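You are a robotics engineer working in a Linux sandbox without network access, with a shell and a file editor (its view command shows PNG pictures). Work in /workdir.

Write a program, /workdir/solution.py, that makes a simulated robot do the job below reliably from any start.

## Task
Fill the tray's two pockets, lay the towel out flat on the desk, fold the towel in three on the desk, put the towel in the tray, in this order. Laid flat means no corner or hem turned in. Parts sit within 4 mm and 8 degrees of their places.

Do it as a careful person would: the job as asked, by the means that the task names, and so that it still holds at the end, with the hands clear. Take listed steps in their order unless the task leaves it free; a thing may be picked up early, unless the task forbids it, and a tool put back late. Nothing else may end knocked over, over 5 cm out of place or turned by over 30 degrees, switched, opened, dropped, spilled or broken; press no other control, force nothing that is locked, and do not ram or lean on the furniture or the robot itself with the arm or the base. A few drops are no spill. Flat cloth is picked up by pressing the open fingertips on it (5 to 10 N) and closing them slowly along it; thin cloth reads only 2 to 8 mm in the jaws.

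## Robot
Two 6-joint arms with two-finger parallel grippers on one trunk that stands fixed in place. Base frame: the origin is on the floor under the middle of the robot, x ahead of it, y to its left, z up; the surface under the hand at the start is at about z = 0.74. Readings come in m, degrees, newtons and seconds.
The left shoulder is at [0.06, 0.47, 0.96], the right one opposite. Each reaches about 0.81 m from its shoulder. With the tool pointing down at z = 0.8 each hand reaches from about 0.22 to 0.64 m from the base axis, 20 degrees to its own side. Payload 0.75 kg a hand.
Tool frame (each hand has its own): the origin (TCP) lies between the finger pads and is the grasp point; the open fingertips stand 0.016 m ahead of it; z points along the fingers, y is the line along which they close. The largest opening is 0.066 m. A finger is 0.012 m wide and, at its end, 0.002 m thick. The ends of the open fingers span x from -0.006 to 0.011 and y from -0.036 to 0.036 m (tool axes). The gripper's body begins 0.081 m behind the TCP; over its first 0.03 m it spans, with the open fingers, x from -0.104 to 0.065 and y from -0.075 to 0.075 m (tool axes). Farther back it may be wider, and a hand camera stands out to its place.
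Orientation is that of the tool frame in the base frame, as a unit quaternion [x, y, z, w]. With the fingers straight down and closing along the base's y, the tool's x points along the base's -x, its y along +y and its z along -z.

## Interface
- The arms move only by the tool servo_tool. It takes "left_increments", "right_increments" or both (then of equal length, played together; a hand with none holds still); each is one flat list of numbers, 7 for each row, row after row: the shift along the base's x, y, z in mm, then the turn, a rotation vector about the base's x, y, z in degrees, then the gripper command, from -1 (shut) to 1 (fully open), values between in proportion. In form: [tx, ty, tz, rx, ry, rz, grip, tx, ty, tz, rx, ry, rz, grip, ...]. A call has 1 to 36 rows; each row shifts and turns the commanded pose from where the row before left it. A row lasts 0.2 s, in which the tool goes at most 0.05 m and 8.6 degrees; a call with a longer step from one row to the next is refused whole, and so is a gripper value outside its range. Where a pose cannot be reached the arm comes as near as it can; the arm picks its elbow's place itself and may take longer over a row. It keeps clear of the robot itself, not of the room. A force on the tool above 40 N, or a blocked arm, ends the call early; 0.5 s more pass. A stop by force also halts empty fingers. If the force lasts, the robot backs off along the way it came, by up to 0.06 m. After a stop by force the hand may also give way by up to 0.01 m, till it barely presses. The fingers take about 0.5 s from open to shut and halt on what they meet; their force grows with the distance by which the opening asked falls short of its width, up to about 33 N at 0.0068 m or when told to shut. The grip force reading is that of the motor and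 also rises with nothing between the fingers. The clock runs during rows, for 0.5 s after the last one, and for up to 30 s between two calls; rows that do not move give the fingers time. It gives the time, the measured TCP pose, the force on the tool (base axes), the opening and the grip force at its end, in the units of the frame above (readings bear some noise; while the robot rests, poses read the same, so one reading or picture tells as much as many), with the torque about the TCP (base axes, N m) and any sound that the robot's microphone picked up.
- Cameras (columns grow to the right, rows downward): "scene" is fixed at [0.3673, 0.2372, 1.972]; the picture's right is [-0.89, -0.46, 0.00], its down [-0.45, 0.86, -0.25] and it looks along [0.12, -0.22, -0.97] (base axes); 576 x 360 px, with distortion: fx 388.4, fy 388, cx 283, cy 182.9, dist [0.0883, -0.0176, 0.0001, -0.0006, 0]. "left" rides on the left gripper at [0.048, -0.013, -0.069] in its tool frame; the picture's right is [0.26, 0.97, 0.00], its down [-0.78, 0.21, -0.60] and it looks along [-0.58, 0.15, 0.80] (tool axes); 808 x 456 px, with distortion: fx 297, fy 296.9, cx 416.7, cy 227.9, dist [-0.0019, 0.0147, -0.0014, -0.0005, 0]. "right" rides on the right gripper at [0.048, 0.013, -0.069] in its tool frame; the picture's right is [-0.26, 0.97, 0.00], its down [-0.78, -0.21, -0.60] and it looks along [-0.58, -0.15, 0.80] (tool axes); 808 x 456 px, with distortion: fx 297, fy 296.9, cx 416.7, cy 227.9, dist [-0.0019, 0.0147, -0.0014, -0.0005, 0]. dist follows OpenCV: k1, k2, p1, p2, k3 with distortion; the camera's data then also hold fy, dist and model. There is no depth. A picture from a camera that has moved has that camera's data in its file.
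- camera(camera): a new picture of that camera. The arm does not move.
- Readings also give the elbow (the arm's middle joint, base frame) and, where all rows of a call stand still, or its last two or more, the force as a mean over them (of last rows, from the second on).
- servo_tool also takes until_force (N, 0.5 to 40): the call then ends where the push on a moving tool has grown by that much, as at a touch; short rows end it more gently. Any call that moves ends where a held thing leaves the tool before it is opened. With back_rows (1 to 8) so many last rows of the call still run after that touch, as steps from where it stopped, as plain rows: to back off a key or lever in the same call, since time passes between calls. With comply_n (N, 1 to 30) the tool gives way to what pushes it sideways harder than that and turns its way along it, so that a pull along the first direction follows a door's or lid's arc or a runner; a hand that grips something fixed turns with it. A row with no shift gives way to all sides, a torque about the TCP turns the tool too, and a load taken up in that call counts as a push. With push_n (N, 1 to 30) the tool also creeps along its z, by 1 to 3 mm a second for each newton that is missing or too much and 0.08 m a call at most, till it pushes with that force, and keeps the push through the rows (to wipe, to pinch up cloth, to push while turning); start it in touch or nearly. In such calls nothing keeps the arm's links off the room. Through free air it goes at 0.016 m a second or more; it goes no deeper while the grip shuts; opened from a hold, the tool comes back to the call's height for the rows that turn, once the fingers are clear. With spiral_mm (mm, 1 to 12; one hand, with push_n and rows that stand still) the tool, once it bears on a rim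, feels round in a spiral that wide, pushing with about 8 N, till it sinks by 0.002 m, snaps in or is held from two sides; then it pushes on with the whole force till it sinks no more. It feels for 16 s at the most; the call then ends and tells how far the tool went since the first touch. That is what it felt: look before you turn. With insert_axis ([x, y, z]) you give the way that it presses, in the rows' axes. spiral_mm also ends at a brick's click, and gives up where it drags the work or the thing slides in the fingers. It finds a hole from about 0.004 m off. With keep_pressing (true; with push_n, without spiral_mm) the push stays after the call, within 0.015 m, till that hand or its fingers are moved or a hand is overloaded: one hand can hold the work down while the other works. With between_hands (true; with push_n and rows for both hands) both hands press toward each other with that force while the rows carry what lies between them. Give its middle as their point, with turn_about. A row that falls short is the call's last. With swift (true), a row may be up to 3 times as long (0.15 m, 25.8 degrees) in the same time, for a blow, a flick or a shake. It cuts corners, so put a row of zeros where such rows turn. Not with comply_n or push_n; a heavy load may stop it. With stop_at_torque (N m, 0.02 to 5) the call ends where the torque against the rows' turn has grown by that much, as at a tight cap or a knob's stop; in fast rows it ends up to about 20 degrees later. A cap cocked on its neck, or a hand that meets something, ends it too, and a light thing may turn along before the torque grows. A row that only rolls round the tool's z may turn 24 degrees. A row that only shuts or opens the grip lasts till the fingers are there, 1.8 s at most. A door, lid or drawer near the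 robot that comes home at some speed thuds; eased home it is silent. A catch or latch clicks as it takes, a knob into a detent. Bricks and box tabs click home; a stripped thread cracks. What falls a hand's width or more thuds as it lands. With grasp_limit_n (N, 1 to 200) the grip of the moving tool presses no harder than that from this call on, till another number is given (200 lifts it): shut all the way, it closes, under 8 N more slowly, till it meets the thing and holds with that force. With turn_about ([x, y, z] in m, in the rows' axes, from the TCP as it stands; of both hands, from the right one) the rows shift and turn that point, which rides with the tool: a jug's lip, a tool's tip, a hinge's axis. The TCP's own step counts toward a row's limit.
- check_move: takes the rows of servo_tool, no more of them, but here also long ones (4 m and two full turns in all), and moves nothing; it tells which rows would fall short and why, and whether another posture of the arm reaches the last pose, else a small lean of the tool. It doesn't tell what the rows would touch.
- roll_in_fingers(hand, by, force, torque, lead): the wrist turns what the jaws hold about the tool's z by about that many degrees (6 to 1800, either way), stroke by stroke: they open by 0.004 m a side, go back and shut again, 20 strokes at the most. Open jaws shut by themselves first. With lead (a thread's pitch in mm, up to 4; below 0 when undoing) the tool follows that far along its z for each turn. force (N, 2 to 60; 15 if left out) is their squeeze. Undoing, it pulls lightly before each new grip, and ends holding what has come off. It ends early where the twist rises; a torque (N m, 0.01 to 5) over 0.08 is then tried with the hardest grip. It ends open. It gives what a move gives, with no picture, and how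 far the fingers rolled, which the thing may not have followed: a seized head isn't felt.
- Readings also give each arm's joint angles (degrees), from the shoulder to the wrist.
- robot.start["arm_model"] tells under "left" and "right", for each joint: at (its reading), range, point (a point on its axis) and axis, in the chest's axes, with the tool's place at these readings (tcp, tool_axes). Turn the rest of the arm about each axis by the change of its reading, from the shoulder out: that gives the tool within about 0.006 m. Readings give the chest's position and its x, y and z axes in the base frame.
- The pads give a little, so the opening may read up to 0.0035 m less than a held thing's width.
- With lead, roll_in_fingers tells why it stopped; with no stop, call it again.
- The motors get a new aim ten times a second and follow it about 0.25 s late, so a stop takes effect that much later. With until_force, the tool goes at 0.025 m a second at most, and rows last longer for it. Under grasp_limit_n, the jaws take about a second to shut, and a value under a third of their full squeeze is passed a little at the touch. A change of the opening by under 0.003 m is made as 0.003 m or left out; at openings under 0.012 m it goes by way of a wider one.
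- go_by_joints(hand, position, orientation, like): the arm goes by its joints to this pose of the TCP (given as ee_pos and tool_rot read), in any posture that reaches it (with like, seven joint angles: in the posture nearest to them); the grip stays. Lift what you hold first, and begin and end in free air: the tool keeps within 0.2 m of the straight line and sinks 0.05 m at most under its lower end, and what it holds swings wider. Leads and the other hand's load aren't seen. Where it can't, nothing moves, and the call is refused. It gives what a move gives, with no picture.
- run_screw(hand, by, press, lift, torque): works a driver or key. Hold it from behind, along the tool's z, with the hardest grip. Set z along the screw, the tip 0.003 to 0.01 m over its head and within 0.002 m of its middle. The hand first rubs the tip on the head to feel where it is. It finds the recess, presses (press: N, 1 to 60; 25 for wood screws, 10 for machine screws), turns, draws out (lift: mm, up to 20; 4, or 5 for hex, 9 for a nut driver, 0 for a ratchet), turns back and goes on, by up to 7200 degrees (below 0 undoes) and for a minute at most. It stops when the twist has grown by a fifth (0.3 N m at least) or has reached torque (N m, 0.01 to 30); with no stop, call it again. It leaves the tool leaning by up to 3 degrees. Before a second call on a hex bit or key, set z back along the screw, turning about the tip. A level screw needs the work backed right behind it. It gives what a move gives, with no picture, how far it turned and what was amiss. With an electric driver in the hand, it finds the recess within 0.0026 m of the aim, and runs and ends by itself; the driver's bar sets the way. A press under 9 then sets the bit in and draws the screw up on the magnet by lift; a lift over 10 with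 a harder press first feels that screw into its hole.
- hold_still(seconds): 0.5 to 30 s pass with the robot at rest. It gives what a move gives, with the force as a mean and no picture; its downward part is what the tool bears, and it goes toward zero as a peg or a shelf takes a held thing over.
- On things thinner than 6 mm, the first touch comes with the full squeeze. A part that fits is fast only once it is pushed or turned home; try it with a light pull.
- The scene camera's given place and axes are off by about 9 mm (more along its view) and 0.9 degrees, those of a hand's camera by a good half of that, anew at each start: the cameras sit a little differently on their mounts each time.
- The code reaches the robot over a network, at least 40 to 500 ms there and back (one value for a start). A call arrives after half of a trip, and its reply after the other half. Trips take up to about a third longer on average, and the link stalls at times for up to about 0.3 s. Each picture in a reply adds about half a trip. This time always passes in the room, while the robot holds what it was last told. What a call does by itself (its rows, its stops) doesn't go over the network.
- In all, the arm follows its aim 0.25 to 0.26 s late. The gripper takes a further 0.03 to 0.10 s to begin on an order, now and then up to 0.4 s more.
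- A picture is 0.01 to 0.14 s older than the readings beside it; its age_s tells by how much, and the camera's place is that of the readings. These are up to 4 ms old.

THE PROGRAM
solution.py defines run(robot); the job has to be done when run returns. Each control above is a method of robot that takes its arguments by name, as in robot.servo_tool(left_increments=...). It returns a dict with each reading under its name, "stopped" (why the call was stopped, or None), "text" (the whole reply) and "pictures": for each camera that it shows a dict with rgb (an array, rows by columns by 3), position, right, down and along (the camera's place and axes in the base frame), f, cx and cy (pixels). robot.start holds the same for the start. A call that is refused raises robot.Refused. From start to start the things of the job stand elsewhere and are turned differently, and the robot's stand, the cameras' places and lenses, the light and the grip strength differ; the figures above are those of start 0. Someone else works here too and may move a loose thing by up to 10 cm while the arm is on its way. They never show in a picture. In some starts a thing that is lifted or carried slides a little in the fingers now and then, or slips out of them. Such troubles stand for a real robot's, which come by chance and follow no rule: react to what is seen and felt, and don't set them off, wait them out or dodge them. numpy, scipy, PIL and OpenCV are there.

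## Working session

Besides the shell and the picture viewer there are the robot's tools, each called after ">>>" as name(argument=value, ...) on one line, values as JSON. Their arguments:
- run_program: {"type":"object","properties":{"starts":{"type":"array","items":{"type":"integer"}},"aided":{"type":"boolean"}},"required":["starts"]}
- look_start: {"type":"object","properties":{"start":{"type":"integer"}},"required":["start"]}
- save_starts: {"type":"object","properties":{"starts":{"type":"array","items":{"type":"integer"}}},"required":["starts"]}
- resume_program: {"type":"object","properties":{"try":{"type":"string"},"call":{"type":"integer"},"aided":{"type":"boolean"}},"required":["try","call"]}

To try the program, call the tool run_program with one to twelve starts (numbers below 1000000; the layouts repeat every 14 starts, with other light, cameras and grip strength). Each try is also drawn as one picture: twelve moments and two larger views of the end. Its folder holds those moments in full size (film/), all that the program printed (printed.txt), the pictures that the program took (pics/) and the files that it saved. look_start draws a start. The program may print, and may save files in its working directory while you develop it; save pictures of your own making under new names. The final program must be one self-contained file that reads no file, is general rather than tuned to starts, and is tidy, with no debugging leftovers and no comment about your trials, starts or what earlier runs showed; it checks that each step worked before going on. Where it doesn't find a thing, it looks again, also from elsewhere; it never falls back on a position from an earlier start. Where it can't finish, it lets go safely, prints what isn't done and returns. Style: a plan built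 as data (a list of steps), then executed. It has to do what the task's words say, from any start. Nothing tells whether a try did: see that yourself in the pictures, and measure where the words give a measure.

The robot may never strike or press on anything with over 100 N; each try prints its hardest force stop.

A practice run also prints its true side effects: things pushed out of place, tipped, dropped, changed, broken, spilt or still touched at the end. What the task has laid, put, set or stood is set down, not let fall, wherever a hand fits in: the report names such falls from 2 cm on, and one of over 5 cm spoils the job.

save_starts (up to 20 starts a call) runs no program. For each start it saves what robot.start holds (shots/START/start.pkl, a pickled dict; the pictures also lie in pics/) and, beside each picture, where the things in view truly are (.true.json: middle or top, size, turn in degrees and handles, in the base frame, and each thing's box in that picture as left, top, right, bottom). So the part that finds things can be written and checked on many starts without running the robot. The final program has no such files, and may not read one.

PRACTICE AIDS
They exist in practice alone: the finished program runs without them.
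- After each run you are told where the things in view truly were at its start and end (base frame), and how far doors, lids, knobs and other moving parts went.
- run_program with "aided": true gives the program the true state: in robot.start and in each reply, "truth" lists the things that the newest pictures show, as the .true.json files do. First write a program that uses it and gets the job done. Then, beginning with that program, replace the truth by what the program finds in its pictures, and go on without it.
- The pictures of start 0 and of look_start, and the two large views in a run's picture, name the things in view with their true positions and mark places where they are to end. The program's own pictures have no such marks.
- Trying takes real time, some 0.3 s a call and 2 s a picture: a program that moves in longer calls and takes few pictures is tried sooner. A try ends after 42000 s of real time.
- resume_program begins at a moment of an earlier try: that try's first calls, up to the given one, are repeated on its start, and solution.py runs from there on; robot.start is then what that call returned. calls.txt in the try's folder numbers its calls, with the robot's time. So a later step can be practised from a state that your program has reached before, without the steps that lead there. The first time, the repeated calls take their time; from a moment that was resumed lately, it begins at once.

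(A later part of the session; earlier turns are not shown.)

```bash
cd /workdir && cat dev/src/c_towel_sight.py dev/src/e_parts.py dev/src/z_plan.py
```

```text
# ---------------------------------------------------------------- seeing the towel

TOWEL_LENGTH, TOWEL_WIDTH, CLOTH = 0.415, 0.277, 0.006
MAP = Grid((0.13, -0.56), (0.9, 0.56), 0.002)
NEAR, FAR = -1, 1


@dataclass
class Corner:
    """A tip of the outline, the two sides that run from it, and how far it falls short of their crossing."""
    point: np.ndarray
    inward: np.ndarray
    sides: np.ndarray
    bluntness: float

    @property
    def angle(self):
        return abs(wrap(heading(self.sides[0]) - heading(self.sides[1])))

    @property
    def is_clean(self):
        return abs(self.angle - 90) < 10 and self.bluntness < 0.008

    def side_toward(self, point):
        return self.sides[np.argmax(self.sides @ (point - self.point))]


class Outline:
    """The towel seen from above, from several views of which the nearest counts most."""

    def __init__(self, model, views, z=DESK_Z + CLOTH / 2):
        self.views, self.z = views, z
        points, votes = MAP.points(z), 0.0
        for view in views:
            vote = np.round(sample(towel_evidence(view) * (1 - view.hidden), view.camera.project(points)))
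            weight = (view.camera.place[2] - z) / norm(points - view.camera.place) ** 3
            votes = votes + weight * np.where(vote < 0, -3, vote)
        votes[~model.on_desk(MAP.xy, -0.005)] = -1
        seen = ndimage.binary_opening(votes > 0, np.ones((2, 2)))
        unseen, nearest = ndimage.distance_transform_edt(~seen & (votes >= 0), return_indices=True)
        patches = ndimage.label(seen[tuple(nearest)])[0]
        self.mask = ndimage.binary_fill_holes(patches == 1 + np.argmax(np.bincount(patches[seen], minlength=2)[1:]))
        self.area = self.mask.sum() * MAP.cell ** 2
        self.rim = np.zeros((0, 2))
        if np.sum(seen & self.mask) > 250:
            cells = max(cv2.findContours(self.mask.astype(np.uint8), cv2.RETR_EXTERNAL, cv2.CHAIN_APPROX_NONE)[0], key=len)
            loop = MAP.low + MAP.cell * ndimage.gaussian_filter1d(cells[:, 0, ::-1].astype(float), 1, axis=0, mode='wrap')
            length = np.r_[0, np.cumsum(norm(np.diff(loop, axis=0)))]
            self.rim = np.transpose([np.interp(np.arange(0, length[-1], MAP.cell), length, values) for values in loop.T])
            self.centre = MAP.xy[self.mask].mean(0)
            self.guesswork = MAP.cell * MAP.value(unseen, self.rim).max()

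    @property
    def found(self):
        return len(self.rim) > 0

    def corner(self, merit):
        """The corner at that point of the rim which has the highest merit."""
        rim = np.roll(self.rim, -np.argmax(merit), axis=0)
        runs = np.array([rim.take(sense * np.arange(12, 44), axis=0, mode='wrap') for sense in (1, -1)])
        sides = unit(runs[:, 16:].mean(1) - runs[:, :16].mean(1))
        normals = sides[:, ::-1] * vec(-1, 1)
        crossing = np.linalg.lstsq(normals, np.sum(normals * runs.mean(1), 1), rcond=None)[0]
        return Corner(rim[0], unit(runs[:, :12].mean((0, 1)) - rim[0]), sides, norm(rim - crossing).min())

    def box(self):
        """The four corners by end (NEAR or FAR) and hand."""
        ahead = toward(wrap(cv2.minAreaRect(self.rim.astype(np.float32))[2], 90))
        return {end: {hand: self.corner(self.rim @ (end * ahead + SIDE[hand] * across(ahead))) for hand in HANDS}
                for end in (NEAR, FAR)}

    def measures(self):
        """The lengths of both sides and of both ends, and how far the rim strays from the box's four lines."""
        box = self.box()
        loop = np.array([box[end][hand].point for end, hand in ((NEAR, 'left'), (FAR, 'left'), (FAR, 'right'), (NEAR, 'right'))])
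        edges = np.roll(loop, -1, axis=0) - loop
        offsets = np.sum((self.rim[:, None] - loop) * unit(edges)[:, ::-1] * vec(-1, 1), -1)
        return norm(edges)[::2], norm(edges)[1::2], np.abs(offsets).min(1).max()

    def is_oblong(self, lengths, widths, strays):
        """Whether it is a straight-sided oblong with measures in the given ranges."""
        length, width, stray = self.measures()
        return stray < strays and all(low < value < high for values, (low, high) in ((length, lengths), (width, widths))
                                      for value in values)

    @property
    def is_flat(self):
        return (self.is_oblong(TOWEL_LENGTH + vec(-0.013, 0.013), TOWEL_WIDTH + vec(-0.012, 0.012), 0.009)
                and all(corner.is_clean for end in self.box().values() for corner in end.values()))


# ---------------------------------------------------------------- the parts

GRIP_MIDDLE = vec(0.0035, 0, 0)
CARRY_GAP = 0.012
HANDOVER_SPOTS = np.array([(0.30, 0.0), (0.36, -0.01), (0.30, -0.06), (0.30, 0.04), (0.38, 0.04)])
TIPPING_SPOTS = np.array([(0.40, -0.09), (0.36, -0.06), (0.44, -0.11)])
TIP_FROM, TIP_TO = 42.0, -48.0
SETTING_YAW = {JAR: 55.0, SOAP: 90.0}


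def lookouts(model):
    """Pairs of poses from which the hands' cameras see the whole desk and the tray between them."""
    x, y, _ = model.tray
    return [(leaning((0.30, 0.30, 1.05), -10, -15), leaning((0.28, -0.12, 1.0), 30, -5)),
            (leaning((0.38, 0.42, 0.95), -100), leaning((x - 0.1, y - 0.03, 0.93), 90)),
            (leaning((0.42, 0.15, 0.97), -100), leaning((x - 0.02, y + 0.07, 0.95), -80)),
            (leaning((0.33, 0.18, 0.95), 60), leaning((x - 0.18, y, 0.95), 0))]


def sight(rig, part, view):
    """Where a view shows a part, be it on the desk, in its pocket or elsewhere in the tray; or None."""
    sighting = Sighting(part, view, rig.model)
    placing = sighting.resting()
    if placing is None or rig.model.over_tray(placing.point, 0.03):
        placing = sighting.in_tray() if view.name in HANDS and rig.model.over_tray(view.camera.place, 0.07) else None
    if placing is not None:
        rig.parts[part] = placing
    return placing


def find(rig, part):
    """Looks for a part from one pair of lookouts after another, beginning elsewhere each time."""
    rig.parts.pop(part, None)
    rig.searches[part] += 1
    for poses in np.roll(lookouts(rig.model), 1 - rig.searches[part], axis=0):
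        rig.travel(dict(zip(HANDS, poses)), OPEN)
        views = [rig.look(name) for name in (*HANDS, 'scene')]
        rig.towel = Outline(rig.model, views)
        if any(sight(rig, part, view) for view in views[:2]):
            return
    rig.park()
    if not sight(rig, part, rig.look('scene')):
        raise Trouble(f'the {part.name} is not to be seen')


def obstacles(rig, part):
    """Points of everything else that stands on the desk."""
    rim = rig.model.from_tray(TRAY_HALF * np.mgrid[-1:1:21j, -1:1:11j].reshape(2, -1).T)
    others = [placing.corners(other)[::3, :2] for other, placing in rig.parts.items() if other is not part]
    return np.concatenate([rim, rig.towel.rim[::5], *others])


def gaps(points, others):
    return norm(np.asarray(points)[..., None, :2] - others).min(-1)


def lengthwise(part, placing):
    """The heading of the longest of a part's level axes; from a jar that lies, it points from the lid to the foot."""
    level = np.argsort(np.abs(placing.axes[2]))[:2]
    return heading(-placing.axes[:, level[np.argmax(part.half[level])]])


def grasp_pose(rig, hand, part, placing, lean=None):
    """The pose in which a hand best takes a part, leaning as asked or else as little as it can; or None."""
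    bearing, upright = bearing_of(hand, placing.point), placing.tilt < 45
    top = placing.corners(part)[:, 2].max()
    depth = (0.016 if part.is_round else 0.008) if upright else min(0.026, top - DESK_Z - 0.021)
    point = vec(*placing.point[:2], top - depth)
    if upright:
        point[:2] += (point[2] - placing.point[2]) * placing.axes[:2, 2] / placing.axes[2, 2]
    if rig.model.over_tray(point):
        bearing = rig.model.tray[2] + 80
    if part.is_round and placing.tilt < 8:
        yaws = bearing + np.arange(-75, 76, 15)
    else:
        yaws = lengthwise(part, placing) + vec(0, 180)
    near, choices = obstacles(rig, part), []
    for yaw in bearing + wrap(yaws - bearing):
        fingers = point[:2] + np.outer((-0.04, 0.04), across(toward(yaw)))
        cost = abs(yaw - bearing) + 5000 * max(0.02 - gaps(fingers, near).min(), 0)
        choices += [(cost + 30 * abs(angle) + 200 * abs(roll), yaw, angle, roll) for roll in (0, -8, 8, -16, 16)
                    for angle in (range(-20, 36, 5) if lean is None else (lean,))]
    for _, yaw, angle, roll in sorted(choices):
        pose = leaning(point, yaw, angle, roll)
        pose[:3] -= axes_of(pose) @ GRIP_MIDDLE
        if all(within_reach(hand, moved(pose, z=z), opening(part, placing)) for z in (0, 0.06)):
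            return pose
    return None


def opening(part, placing):
    return 0.05 if part is SOAP and abs(placing.axes[2, 1]) < 0.7 else OPEN


def lean_of(pose):
    return np.inf if pose is None else norm(pose[4:])


def hover(rig, hand, part, lean):
    """Brings the open hand over a part, following it if it has been moved; returns the pose to take it in."""
    arm = rig.arms[hand]
    for _ in range(5):
        placing = rig.parts[part]
        pose = grasp_pose(rig, hand, part, placing, lean)
        if pose is None:
            raise Trouble(f'the {part.name} is out of the {hand} hand\'s reach')
        above = moved(pose, z=placing.corners(part)[:, 2].max() + 0.036 - pose[2])
        if norm(arm.pose[:3] - above[:3]) < 0.008 and norm(arm.pose[3:] - above[3:]) < 20:
            return pose, above
        rig.travel({hand: above}, OPEN)
        for aside in (0, 0.05, -0.05):
            if aside:
                back = vec(*(aside * across(toward(pose[3])) - 0.03 * toward(pose[3])), 0.08)
                rig.go({hand: reaching(hand, above[:3] + back, pose[3])})
            if sight(rig, part, rig.look(hand)):
                break
        else:
            del rig.parts[part]
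            raise Trouble(f'the {part.name} is no longer where it was')
    raise Trouble(f'the {part.name} does not stay in one place')


def in_tool(arm, placing):
    point, axes = arm.tool
    return Placing(axes.T @ (placing.point - point), axes.T @ placing.axes)


def in_room(tool, grip):
    return Placing(tool[0] + tool[1] @ grip.point, tool[1] @ grip.axes)


def pick(rig, hand, part, lean=None):
    """Takes a part and lifts it a little; returns how it sits in the tool's frame."""
    arm = rig.arms[hand]
    pose, above = hover(rig, hand, part, lean)
    rig.go({hand: [Leg(above, opening(part, rig.parts[part])), Leg(pose, rows=3)]}, step=0.015)
    rig.settle(hand, pose, 0.0015)
    grip = in_tool(arm, rig.parts.pop(part))
    thickness = 2 * part.half[np.argmax(np.abs(grip.axes[1]))]
    if norm(arm.tool[0] - pose[:3]) > 0.005:
        raise Trouble(f'the fingers do not get down beside the {part.name}')
    rig.go({hand: [Leg(jaw=thickness + 0.004), Leg(jaw=thickness - 0.004), Leg(jaw=0.0), Leg()]}, touching=True)
    if abs(arm.width - thickness + 0.001) > 0.005:
        raise Trouble(f'the fingers did not close on the {part.name}')
    rig.go({hand: Leg(moved(pose, z=CARRY_GAP), rows=3)})
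    grip.point[1] = 0
    if not part.is_round:
        across_jaws = grip.axes[:, np.argmax(np.abs(grip.axes[1]))]
        grip.axes = turning(across_jaws * np.sign(across_jaws[1]), vec(0, 1, 0)) @ grip.axes
    return grip


def turning(direction, goal):
    """The least rotation that takes one direction to another."""
    axis = np.cross(direction, goal)
    return turn(*(unit(axis) * np.degrees(np.arctan2(norm(axis), direction @ goal))))


def carry(rig, hand, part, goal):
    """Takes the held part to a pose close above the desk, round what is in the way or else over it."""
    start, near = rig.arms[hand].pose, obstacles(rig, part)
    needed = min(0.052, *(gaps([start, goal], near) - 0.002))
    shares = np.linspace(0, 1, 12)[:, None]
    best = (np.inf, [moved(pose, z=max(0.09 + goal[2] - pose[2], 0)) for pose in (start, goal)])
    for offset in [np.zeros(2)] + [radius * toward(angle) for radius in (0.05, 0.1, 0.16) for angle in range(0, 360, 20)]:
        middle = moved((start + goal) / 2, *offset)
        legs = norm(np.diff([start[:2], middle[:2], goal[:2]], axis=0))
        way = np.r_[start + shares * (middle - start), middle + shares * (goal - middle)]
        if (legs.sum() < best[0] and gaps(way, near).min() >= max(needed, 0.025) and within_reach(hand, middle, 0.04)
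                and rig.model.on_desk(middle, 0.035) and middle[0] > PLATFORM_END + 0.06):
            best = (legs.sum(), [middle])
    rig.go({hand: best[1] + [goal]}, step=0.022)


def let_go(rig, hand, gap):
    arm = rig.arms[hand]
    rig.go({hand: [Leg(jaw=arm.width + 0.001), Leg(jaw=min(arm.width + gap, OPEN))]}, touching=True)
    rig.go({hand: [Leg(moved(arm.pose, z=0.035), rows=4), moved(arm.pose, z=0.07)]}, step=0.02)


def set_down(rig, hand, part, grip, spot, yaw, lean):
    """Carries the held part to a spot of the desk and sets it down there."""
    pose = leaning((0, 0, 0), yaw, lean)
    own = in_room((pose[:3], axes_of(pose)), grip)
    pose[:3] = vec(*(spot - own.point[:2]), DESK_Z - own.corners(part)[:, 2].min())
    carry(rig, hand, part, moved(pose, z=CARRY_GAP))
    rig.go({hand: Leg(moved(pose, z=-0.002), rows=4)}, touching=True)
    rig.parts[part] = in_room(rig.arms[hand].tool, grip)
    let_go(rig, hand, OPEN)


def free_spot(rig, part, spots):
    room = np.minimum(gaps(spots, obstacles(rig, part)), 0.09) + rig.model.on_desk(spots, 0.04)
    return spots[np.argmax(room)]


def bring(rig, part):
    """Has a part stand upright where the right hand can take it straight from above."""
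    for _ in range(7):
        if part not in rig.parts:
            find(rig, part)
        placing = rig.parts[part]
        leans = {hand: lean_of(grasp_pose(rig, hand, part, placing)) for hand in HANDS}
        hand = 'right' if leans['right'] <= leans['left'] else 'left'
        if hand == 'right' and leans[hand] == 0 and placing.tilt < 45:
            return
        rig.park([other for other in HANDS if other != hand])
        if hand == 'right' and leans[hand] == 0:
            stand_up(rig, part)
            continue
        grip = pick(rig, hand, part)
        spot, pose = free_spot(rig, part, HANDOVER_SPOTS), rig.arms[hand].pose
        yaw = bearing_of('right', spot) - 180 * (hand == 'left') if not part.is_round else bearing_of(hand, spot)
        set_down(rig, hand, part, grip, spot, yaw, pose[4:] @ toward(pose[3]))
    raise Trouble(f'the {part.name} does not come to stand within the right hand\'s reach')


def stand_up(rig, part):
    """Turns a part that lies by a quarter about the jaws, having first laid it where there is room for that."""
    spot = free_spot(rig, part, TIPPING_SPOTS)
    yaw = bearing_of('right', spot) - 80
    placing = rig.parts[part]
    askew = wrap(lengthwise(part, placing) - yaw, 360 if part.is_round else 180)
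    if norm(placing.point[:2] - spot) > 0.05 or abs(askew) > 20:
        grip = pick(rig, 'right', part)
        own = lengthwise(part, in_room((np.zeros(3), STRAIGHT_DOWN), grip)) * part.is_round
        set_down(rig, 'right', part, grip, spot, yaw + 180 * (abs(own) > 90), 0)
    else:
        grip = pick(rig, 'right', part, TIP_FROM)
        pose = moved(rig.arms['right'].pose, z=0.025)
        rig.go({'right': [pose, leaning(pose[:3], pose[3], TIP_TO)]}, step=0.02)
        set_down(rig, 'right', part, grip, spot, pose[3], TIP_TO)


def over_pocket(rig, part, grip, foot_z, aside=(0.0, 0.0)):
    """The pose that holds the part upright and in line with its pocket, its foot at a given height."""
    yaw = rig.model.tray[2] + SETTING_YAW[part]
    axes = axes_of(leaning((0, 0, 0), yaw))
    up = axes @ grip.axes[:, 2]
    axes = turning(up * np.sign(up[2]), vec(0, 0, 1)) @ axes
    if not part.is_round:
        axes = turn(0, 0, wrap(yaw - heading(axes @ grip.axes[:, 0]), 180)) @ axes
    middle = vec(*rig.model.from_tray(part.pocket + aside), foot_z + part.half[2])
    return pose_of('right', middle - axes @ grip.point, axes)


def regard_grip(rig, part, grip):
    """Looks at the held part; returns how it now sits in the hand, and the view."""
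    arm, view = rig.arms['right'], rig.look('right')
    placing = Sighting(part, view, rig.model).held(in_room(view.tool, grip))
    return (in_tool(arm, placing) if placing.support > 0.25 else grip), view


def refit_tray(rig, view, *placings):
    """Lets a view tell anew where the tray is, as it slides at a touch."""
    index = rig.model.part['tray']
    rig.model.cov[index, index] += vec(0.002, 0.002, 0.5) ** 2
    return rig.model.fit_room(view, covered(rig, view, *placings))


def is_seated(rig, part, placing):
    if placing is None:
        return False
    miss = vec(*(rig.model.to_tray(placing.point) - part.pocket), placing.point[2] - TRAY_FLOOR_Z - part.half[2])
    return norm(miss[:2]) < 0.003 and miss[2] < 0.004 and placing.tilt < 6


def insert(rig, part):
    """Takes a part with the right hand and sets it into its pocket."""
    arm, model = rig.arms['right'], rig.model
    rig.park(['left'])
    grip = pick(rig, 'right', part)
    clear_z, beside = RIM_Z + 0.018, 0.058 * toward(SETTING_YAW[part] - 90)
    if model.over_tray(arm.pose):
        rig.go({'right': moved(arm.pose, z=max(clear_z - in_room(arm.tool, grip).corners(part)[:, 2].min(), 0))}, step=0.008)
        grip, _ = regard_grip(rig, part, grip)
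    else:
        entry = vec(beside[0], TRAY_HALF[1] + 0.056 - part.pocket[1])
        carry(rig, 'right', part, over_pocket(rig, part, grip, DESK_Z + CARRY_GAP, entry))
        grip, _ = regard_grip(rig, part, grip)
        rig.go({'right': over_pocket(rig, part, grip, clear_z, entry)}, step=0.015)
    rig.go({'right': over_pocket(rig, part, grip, clear_z, beside)}, step=0.02)
    grip, view = regard_grip(rig, part, grip)
    if not refit_tray(rig, view, (part, in_room(view.tool, grip))):
        set_down(rig, 'right', part, grip, free_spot(rig, part, HANDOVER_SPOTS[2:]), 70, 0)
        survey(rig)
        raise Trouble('the tray is not where it was')
    rig.go({'right': over_pocket(rig, part, grip, clear_z - 0.008)}, step=0.015)
    for nudge in ((0, 0), (0, 0), (0, 0.002), (0, -0.002), (0.002, 0), (-0.002, 0)):
        rig.go({'right': over_pocket(rig, part, grip, BLOCK_Z + 0.005)}, step=0.006)
        grip, _ = regard_grip(rig, part, grip)
        rig.settle('right', over_pocket(rig, part, grip, BLOCK_Z + 0.003, nudge))
        entered = over_pocket(rig, part, grip, POCKET_EDGE_Z - 0.007, nudge)
        rig.go({'right': entered}, step=0.003, touching=True)
        if arm.tool[0][2] - entered[2] < 0.0035:
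            break
    rig.go({'right': moved(arm.pose, z=TRAY_FLOOR_Z - POCKET_EDGE_Z + 0.005)}, step=0.004, touching=True)
    let_go(rig, 'right', 0.011)
    if not is_seated(rig, part, sight(rig, part, rig.look('right'))):
        raise Trouble(f'the {part.name} does not sit in its pocket')


# ---------------------------------------------------------------- the plan

@dataclass
class Step:
    """A piece of the job. Its action raises Trouble unless it worked; the plan then goes back by so many steps."""
    aim: str
    action: callable
    arguments: tuple = ()
    back: int = 0
    tries: int = 6


PLAN = [
    Step('find desk and tray', survey, tries=3),
    Step('bring the jar to the right hand', bring, (JAR,)),
    Step('set the jar into its pocket', insert, (JAR,), back=1),
    Step('bring the soap to the right hand', bring, (SOAP,)),
    Step('set the soap into its pocket', insert, (SOAP,), back=1),
    Step('take a corner of the towel', take_corner),
    Step('take the opposite corner', take_tail, back=1),
    Step('take a neighbouring corner', take_neighbour, back=2),
    Step('spread the towel', spread, back=3),
    Step('lay the towel flat', flatten, back=4),
    Step('fold the near third over', fold_near_third, back=1),
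    Step('fold the far third over', fold_far_third, back=2),
    Step('lay the towel into the tray', stow, back=3),
]


def free_hands(rig):
    """Sets down whatever the hands hold, opens them and lifts them clear."""
    shut = [hand for hand, arm in rig.arms.items() if arm.jaw == 0]
    hand = max(shut, key=lambda hand: rig.arms[hand].width, default=None)
    try:
        if hand and rig.arms[hand].width > 0.02:
            pose = rig.arms[hand].pose
            level = RIM_Z if rig.model.over_tray(pose, 0.02) else DESK_Z
            rig.go({hand: moved(pose, z=min(level + 0.04 - pose[2], 0))}, step=0.008, touching=True)
        elif hand and rig.arms[hand].width > 0.001:
            rig.go({OTHER[hand]: Leg(jaw=OPEN)})
            lay_aside(rig, hand)
    except Halt:
        pass
    for hand, arm in rig.arms.items():
        try:
            rig.go({hand: [Leg(jaw=OPEN), moved(arm.pose, z=max(TRAVEL_Z - arm.pose[2], 0))]}, step=0.02)
        except Halt:
            pass


def run(robot):
    rig = Rig(robot)
    number, failures = 0, [0] * len(PLAN)
    while number < len(PLAN):
        step = PLAN[number]
        try:
            step.action(rig, *step.arguments)
            number += 1
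        except Trouble as trouble:
            print(f'Could not {step.aim}: {trouble}.')
            free_hands(rig)
            failures[number] += 1
            if failures[number] == step.tries:
                print('Not done:', '; '.join(step.aim for step in PLAN[number - step.back:]))
                return
            number -= step.back
    print('Done.')
```

```bash
cd /workdir && cat dev/dbg.py dev/x2.py dev/gm.py dev/mk.py; ls runs/014_start36 runs/014_start36/pics | head -80
```

```text
# ======================= development wrapper (not part of the final program)
import pickle, traceback, time as _time, copy as _copy, os as _os
np.set_printoptions(precision=3, suppress=True, linewidth=200)
_log = open('log.txt', 'w')
class D: limit = 470; calls = []; views = []; truth = []; t = 0.0; depth = 0; rig = None; reading = None; stack = []
def print(*a): _log.write('%6.1f #%d ' % (D.t, len(D.calls)) + ' ' * D.depth + ' '.join(str(x) for x in a) + '\n'); _log.flush()
class Recorder:
    def __init__(s, robot): s.robot = robot; s.start = robot.start; s.Refused = robot.Refused
    def call(s, name, kw):
        if D.t > D.limit: raise RuntimeError('time limit')
        try: r = getattr(s.robot, name)(**kw)
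        except s.Refused as e: print('REFUSED', e); D.calls.append((name, kw, 'refused')); raise
        keep = {k: v for k, v in r.items() if k not in ('pictures', 'text')}
        keep['pictures'] = {n: {k: v for k, v in p.items() if k != 'rgb'} for n, p in r.get('pictures', {}).items()}
        D.calls.append((name, kw, keep)); D.t = r.get('time', D.t) or D.t
        if name == 'camera': D.truth = r.get('truth') or []
        else: D.reading = r
        if r.get('stopped'): print('STOPPED', r['stopped'])
        elif 'short' in r.get('text', ''): t = r['text']; i = t.find('short'); print('SHORT', t[max(i - 60, 0):i + 120].replace('\n', ' | '))
        return r
    def servo_tool(s, **kw): return s.call('servo_tool', kw)
    def camera(s, **kw): return s.call('camera', kw)
    def hold_still(s, **kw): return s.call('hold_still', kw)
def true(name): return next((t for t in D.truth if name in t['name']), None)
def brief(x):
    if isinstance(x, Part): return x.name
    if isinstance(x, View): return x.name
    if isinstance(x, Rig): return ''
    if isinstance(x, Placing): return 'P(%s tilt %.1f yaw %.1f sup %.2f)' % ((1000 * x.point).round(1), x.tilt, heading(x.axes[:, 0]), x.support)
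    if isinstance(x, (tuple, list)): return '(' + ', '.join(brief(y) for y in x[:6]) + ')'
    if isinstance(x, dict): return '{' + ', '.join(brief(k) + ':' + brief(y) for k, y in x.items()) + '}'
    if isinstance(x, np.ndarray): return str(x) if x.size < 13 else 'arr'
    if isinstance(x, float): return '%.3f' % x
    return str(x).replace('\n', '')[:160]
def trace(name, after=None, enter=False):
    if name not in globals(): return
    f = globals()[name]
    def g(*a, **k):
        if enter: print('>', name, *map(brief, a))
        D.depth += 1; D.stack.append(name); t0 = _time.process_time()
        try: r = f(*a, **k)
        finally: D.depth -= 1; D.stack.pop()
        if not enter or r is not None or after: print('<', name, *([] if enter else map(brief, a)), '=', brief(r), after(r, *a) if after else '', '' if enter else '[%.1fs]' % (_time.process_time() - t0))
        return r
    globals()[name] = g
    for st in PLAN:
        if st.action is f: st.action = g
def part_truth(r, rig, part, *a):
    t = true(part.name); T = true('gift tray')
    if t is None: return 'not in view'
    s = 'TRUE %s tilt %s yaw %s' % ((1000 * np.array(t['centre'])).round(), t['tilt'], t['yaw'])
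    if T and t['centre'][1] < -0.2: s += ' pocket off %s' % (1000 * ((np.array(t['centre'][:2]) - T['centre'][:2]) @ turn(0, 0, T['yaw'] + 90)[:2, :2] - part.pocket)).round(1)
    return s
def tray_truth(r, rig, *a):
    T = true('gift tray'); return 'tray %s desk %s TRUE %s' % (rig.model.tray, rig.model.desk, T and (T['centre'], T['yaw']))
def towel_truth(*a):
    t = true('towel')
    return t and 'TOWEL open %s top %s %s' % (t['lies_open'], t['top_z'], np.array(t['own_corners']).round(3).tolist())
_look = Rig.look
def look(rig, name):
    v = _look(rig, name); m = rig.model
    D.views.append(dict(call=len(D.calls), name=name, width=v.width, state=m.state.copy(), cov=m.cov.astype(np.float32), gain=dict(m.gain), mount=m.mount, stack=list(D.stack),
                        arms={h: (a.pose.copy(), a.joints.copy(), a.jaw, a.width) for h, a in rig.arms.items()}, parts={p.name: (q.point, q.axes) for p, q in rig.parts.items()}))
    return v
Rig.look = look
_settle = Rig.settle
def settle(rig, hand, pose, *a):
    n = len(D.calls); _settle(rig, hand, pose, *a); e = rig.arms[hand].measured - pose
    print('settle', len(D.calls) - n, (1000 * e[:3]).round(1), e[3:].round(1))
Rig.settle = settle
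for n in ('bring', 'insert', 'find', 'pick', 'set_down', 'stand_up', 'free_hands'): trace(n, enter=True)
trace('survey', tray_truth, True); trace('sight', part_truth); trace('refit_tray', tray_truth)
trace('regard_grip', lambda r, rig, part, grip: 'room %s ' % brief(in_room(rig.arms['right'].tool, r[0])) + 'est off %s ' % (1000 * (rig.model.to_tray(in_room(rig.arms['right'].tool, r[0]).point) - part.pocket)).round(1) + part_truth(r, rig, part))
def outline_text(o):
    if not o.found: return 'none'
    L, W, st = o.measures(); b = o.box()
    return 'area %.2f c %s L %s W %s stray %.0f guess %.0f flat %s corners %s' % (o.area / TOWEL_LENGTH / TOWEL_WIDTH, o.centre, (1000 * L).round(), (1000 * W).round(), 1000 * st, 1000 * o.guesswork, o.is_flat,
        ' '.join('(%.0f,%.0f a%.0f b%.0f)' % (*(1000 * c.point), c.angle, 1000 * c.bluntness) for e in b.values() for c in e.values()))
_oinit = Outline.__init__
def oinit(o, model, views, *a):
    _oinit(o, model, views, *a)
    if 'find' in D.stack: return
    print('outline', [v.name for v in views], outline_text(o)); print('   ', towel_truth())
    best = np.zeros(MAP.xy.shape[:2]); im = np.zeros(MAP.xy.shape[:2] + (3,), np.float32)
    for v in views:
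        rgb, seen = from_above(v, MAP, o.z); w = seen / norm(MAP.points(o.z) - v.camera.place) ** 3 * (v.camera.place[2] - o.z)
        im[w > best] = rgb[w > best]; best = np.maximum(best, w)
    im = np.clip(im, 0, 255).astype(np.uint8)[..., ::-1].copy()
    for p in o.rim[::3]: i = np.round(MAP.index(p)).astype(int); im[i[0], i[1]] = (255, 255, 255)
    t = true('towel')
    for k, c in enumerate(t['own_corners'] if t else []):
        i = MAP.index(c); cv2.circle(im, (int(round(i[1])), int(round(i[0]))), 2, (0, 0, 255) if c[2] < 0.755 else (255, 0, 255), -1)
    D.pic = ('o%03d_%s.png' % (len(D.calls), (D.stack or ['x'])[0]), im); cv2.imwrite(*D.pic)
Outline.__init__ = oinit
def after_shut(r, rig, pinches):
    name, im = D.pic
    for hand, p in pinches.items():
        a = axes_of(p.pose)
        for s in (-1, 1):
            e = [MAP.index(p.pose[:3] + a @ vec(x, s * p.opening / 2, 0.0155)) for x in (0, 0.01)]
            cv2.line(im, *[(int(round(i[1])), int(round(i[0]))) for i in e], (0, 255, 255), 1)
    cv2.imwrite(name, im)
    return ' '.join('%s w %.1f' % (h, 1000 * rig.arms[h].width) for h in pinches)
_shut = shut_on_cloth
def shut_on_cloth(rig, pinches):
    for h, p in pinches.items(): print('pressed', h, p.pose, 'miss', (1000 * (rig.arms[h].measured - p.pose)[:3]).round(1), 'F', D.reading[h + '_ft_force'])
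    r = _shut(rig, pinches); print('shut', r, after_shut(r, rig, pinches)); return r
def with_look(name, cams):
    f = globals()[name]
    def g(rig, *a, **k):
        r = f(rig, *a, **k)
        for c in cams: rig.look(c)
        print('after', name, brief(r), towel_truth(), {h: (x.measured[:3].round(3).tolist(), x.width) for h, x in rig.arms.items()})
        return r
    globals()[name] = g
with_look('stretch', ['scene'])
for n in ('take_corner', 'take_tail', 'take_neighbour', 'spread', 'flatten', 'fold_near_third', 'fold_far_third', 'stow', 'haul', 'lay_aside', 'lay_away'): trace(n, enter=True)
_run = run
def run(robot):
    try: _run(Recorder(robot))
    except Exception: print(traceback.format_exc())
    st = {k: v for k, v in robot.start.items() if k != 'pictures'}
    pickle.dump(dict(calls=D.calls, views=D.views, start=st), open('log.pkl', 'wb'))
import random as _r
_v = _r.SystemRandom().choice([dict(roll=12, turn=-90), dict(roll=12, turn=90), dict(roll=3, turn=-90)])
STOW.update(_v); print('STOW', STOW)
_go = Rig.go
def go(rig, ways, *a, **k):
    _go(rig, ways, *a, **k)
    if D.stack[-1:] == ['stow'] and rig.arms['right'].jaw == 0 and 'right' in ways:
        rig.look('left'); rig.look('right'); rig.look('scene'); print('stow at', rig.arms['right'].pose, towel_truth())
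Rig.go = go
_stow = stow
def stow2(rig):
    old = PARKED['left']; PARKED['left'] = leaning((0.47, 0.2, 0.92), -90, 40)
    try: _stow(rig)
    finally: PARKED['left'] = old
for st in PLAN:
    if st.action is _stow: st.action = stow2
def lenient(f):
    def g(rig):
        try: f(rig)
        except Trouble as e:
            if 'askew' not in str(e): raise
            print('IGNORED', e)
    return g
for st in PLAN:
    if st.aim.startswith('fold'): st.action = lenient(st.action)
# usage: gm.py cols scale x0 x1 files...  -> dev/v.png (cropped columns x0:x1)
import sys,cv2,numpy as np,os
cols,sc,x0,x1=int(sys.argv[1]),float(sys.argv[2]),int(sys.argv[3]),int(sys.argv[4])
if os.path.exists('/workdir/dev/v.png'): os.remove('/workdir/dev/v.png')
ims=[]
for f in sys.argv[5:]:
    im=cv2.imread(f)
    if im.shape[1]!=808: 
        k=min((x1-x0)/im.shape[1],456/im.shape[0]); t=cv2.resize(im,None,fx=k,fy=k); im=np.zeros((456,x1-x0,3),np.uint8); im[:t.shape[0],:t.shape[1]]=t[:456,:x1-x0]
    else: im=im[:,x0:x1]
    im=cv2.resize(im,None,fx=sc,fy=sc,interpolation=cv2.INTER_AREA)
    p=f.split('/'); cv2.putText(im,(p[1].split('start')[-1]+':' if 'start' in f else '')+p[-1][:-4],(3,12),0,0.42,(0,255,255),1); ims.append(im)
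while len(ims)%cols: ims.append(ims[0]*0)
cv2.imwrite('/workdir/dev/v.png',np.vstack([np.hstack(ims[i:i+cols]) for i in range(0,len(ims),cols)]))
import glob,sys
def source():
    return ''.join(open(f).read() for f in sorted(glob.glob('/workdir/dev/src/[a-z]_*.py')))
def build():
    open('/workdir/dev/S.py','w').write(source())
if __name__=='__main__':
    build()
    if len(sys.argv)>1:
        extra=''.join(open('/workdir/dev/'+f).read() for f in sys.argv[1:] if f!='final')
        open('/workdir/solution.py','w').write(source()+extra)
        compile(source()+extra,'solution.py','exec')
runs/014_start36:
calls.txt
film
film.png
log.pkl
log.txt
o104_take_corner.png
o106_take_corner.png
o114_take_tail.png
o116_take_tail.png
o127_take_neighbour.png
o138_take_corner.png
o140_take_corner.png
o148_take_corner.png
o150_take_corner.png
o159_take_tail.png
o161_take_tail.png
o172_take_neighbour.png
o174_take_neighbour.png
o186_flatten.png
o189_flatten.png
o198_flatten.png
o202_flatten.png
o205_flatten.png
o213_flatten.png
o219_take_corner.png
o221_take_corner.png
o229_take_tail.png
o231_take_tail.png
pics
printed.txt
solution.py

runs/014_start36/pics:
000_left.json
000_left.png
000_right.json
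000_right.png
000_scene.json
000_scene.png
002_scene.json
002_scene.png
004_left.json
004_left.png
005_right.json
005_right.png
008_left.json
008_left.png
009_right.json
009_right.png
012_left.json
012_left.png
013_right.json
013_right.png
015_left.json
015_left.png
016_right.json
016_right.png
019_left.json
019_left.png
020_right.json
020_right.png
022_left.json
022_left.png
023_right.json
023_right.png
024_scene.json
024_scene.png
028_left.json
028_left.png
041_right.json
041_right.png
050_right.json
050_right.png
054_right.json
054_right.png
057_right.json
057_right.png
068_right.json
068_right.png
```

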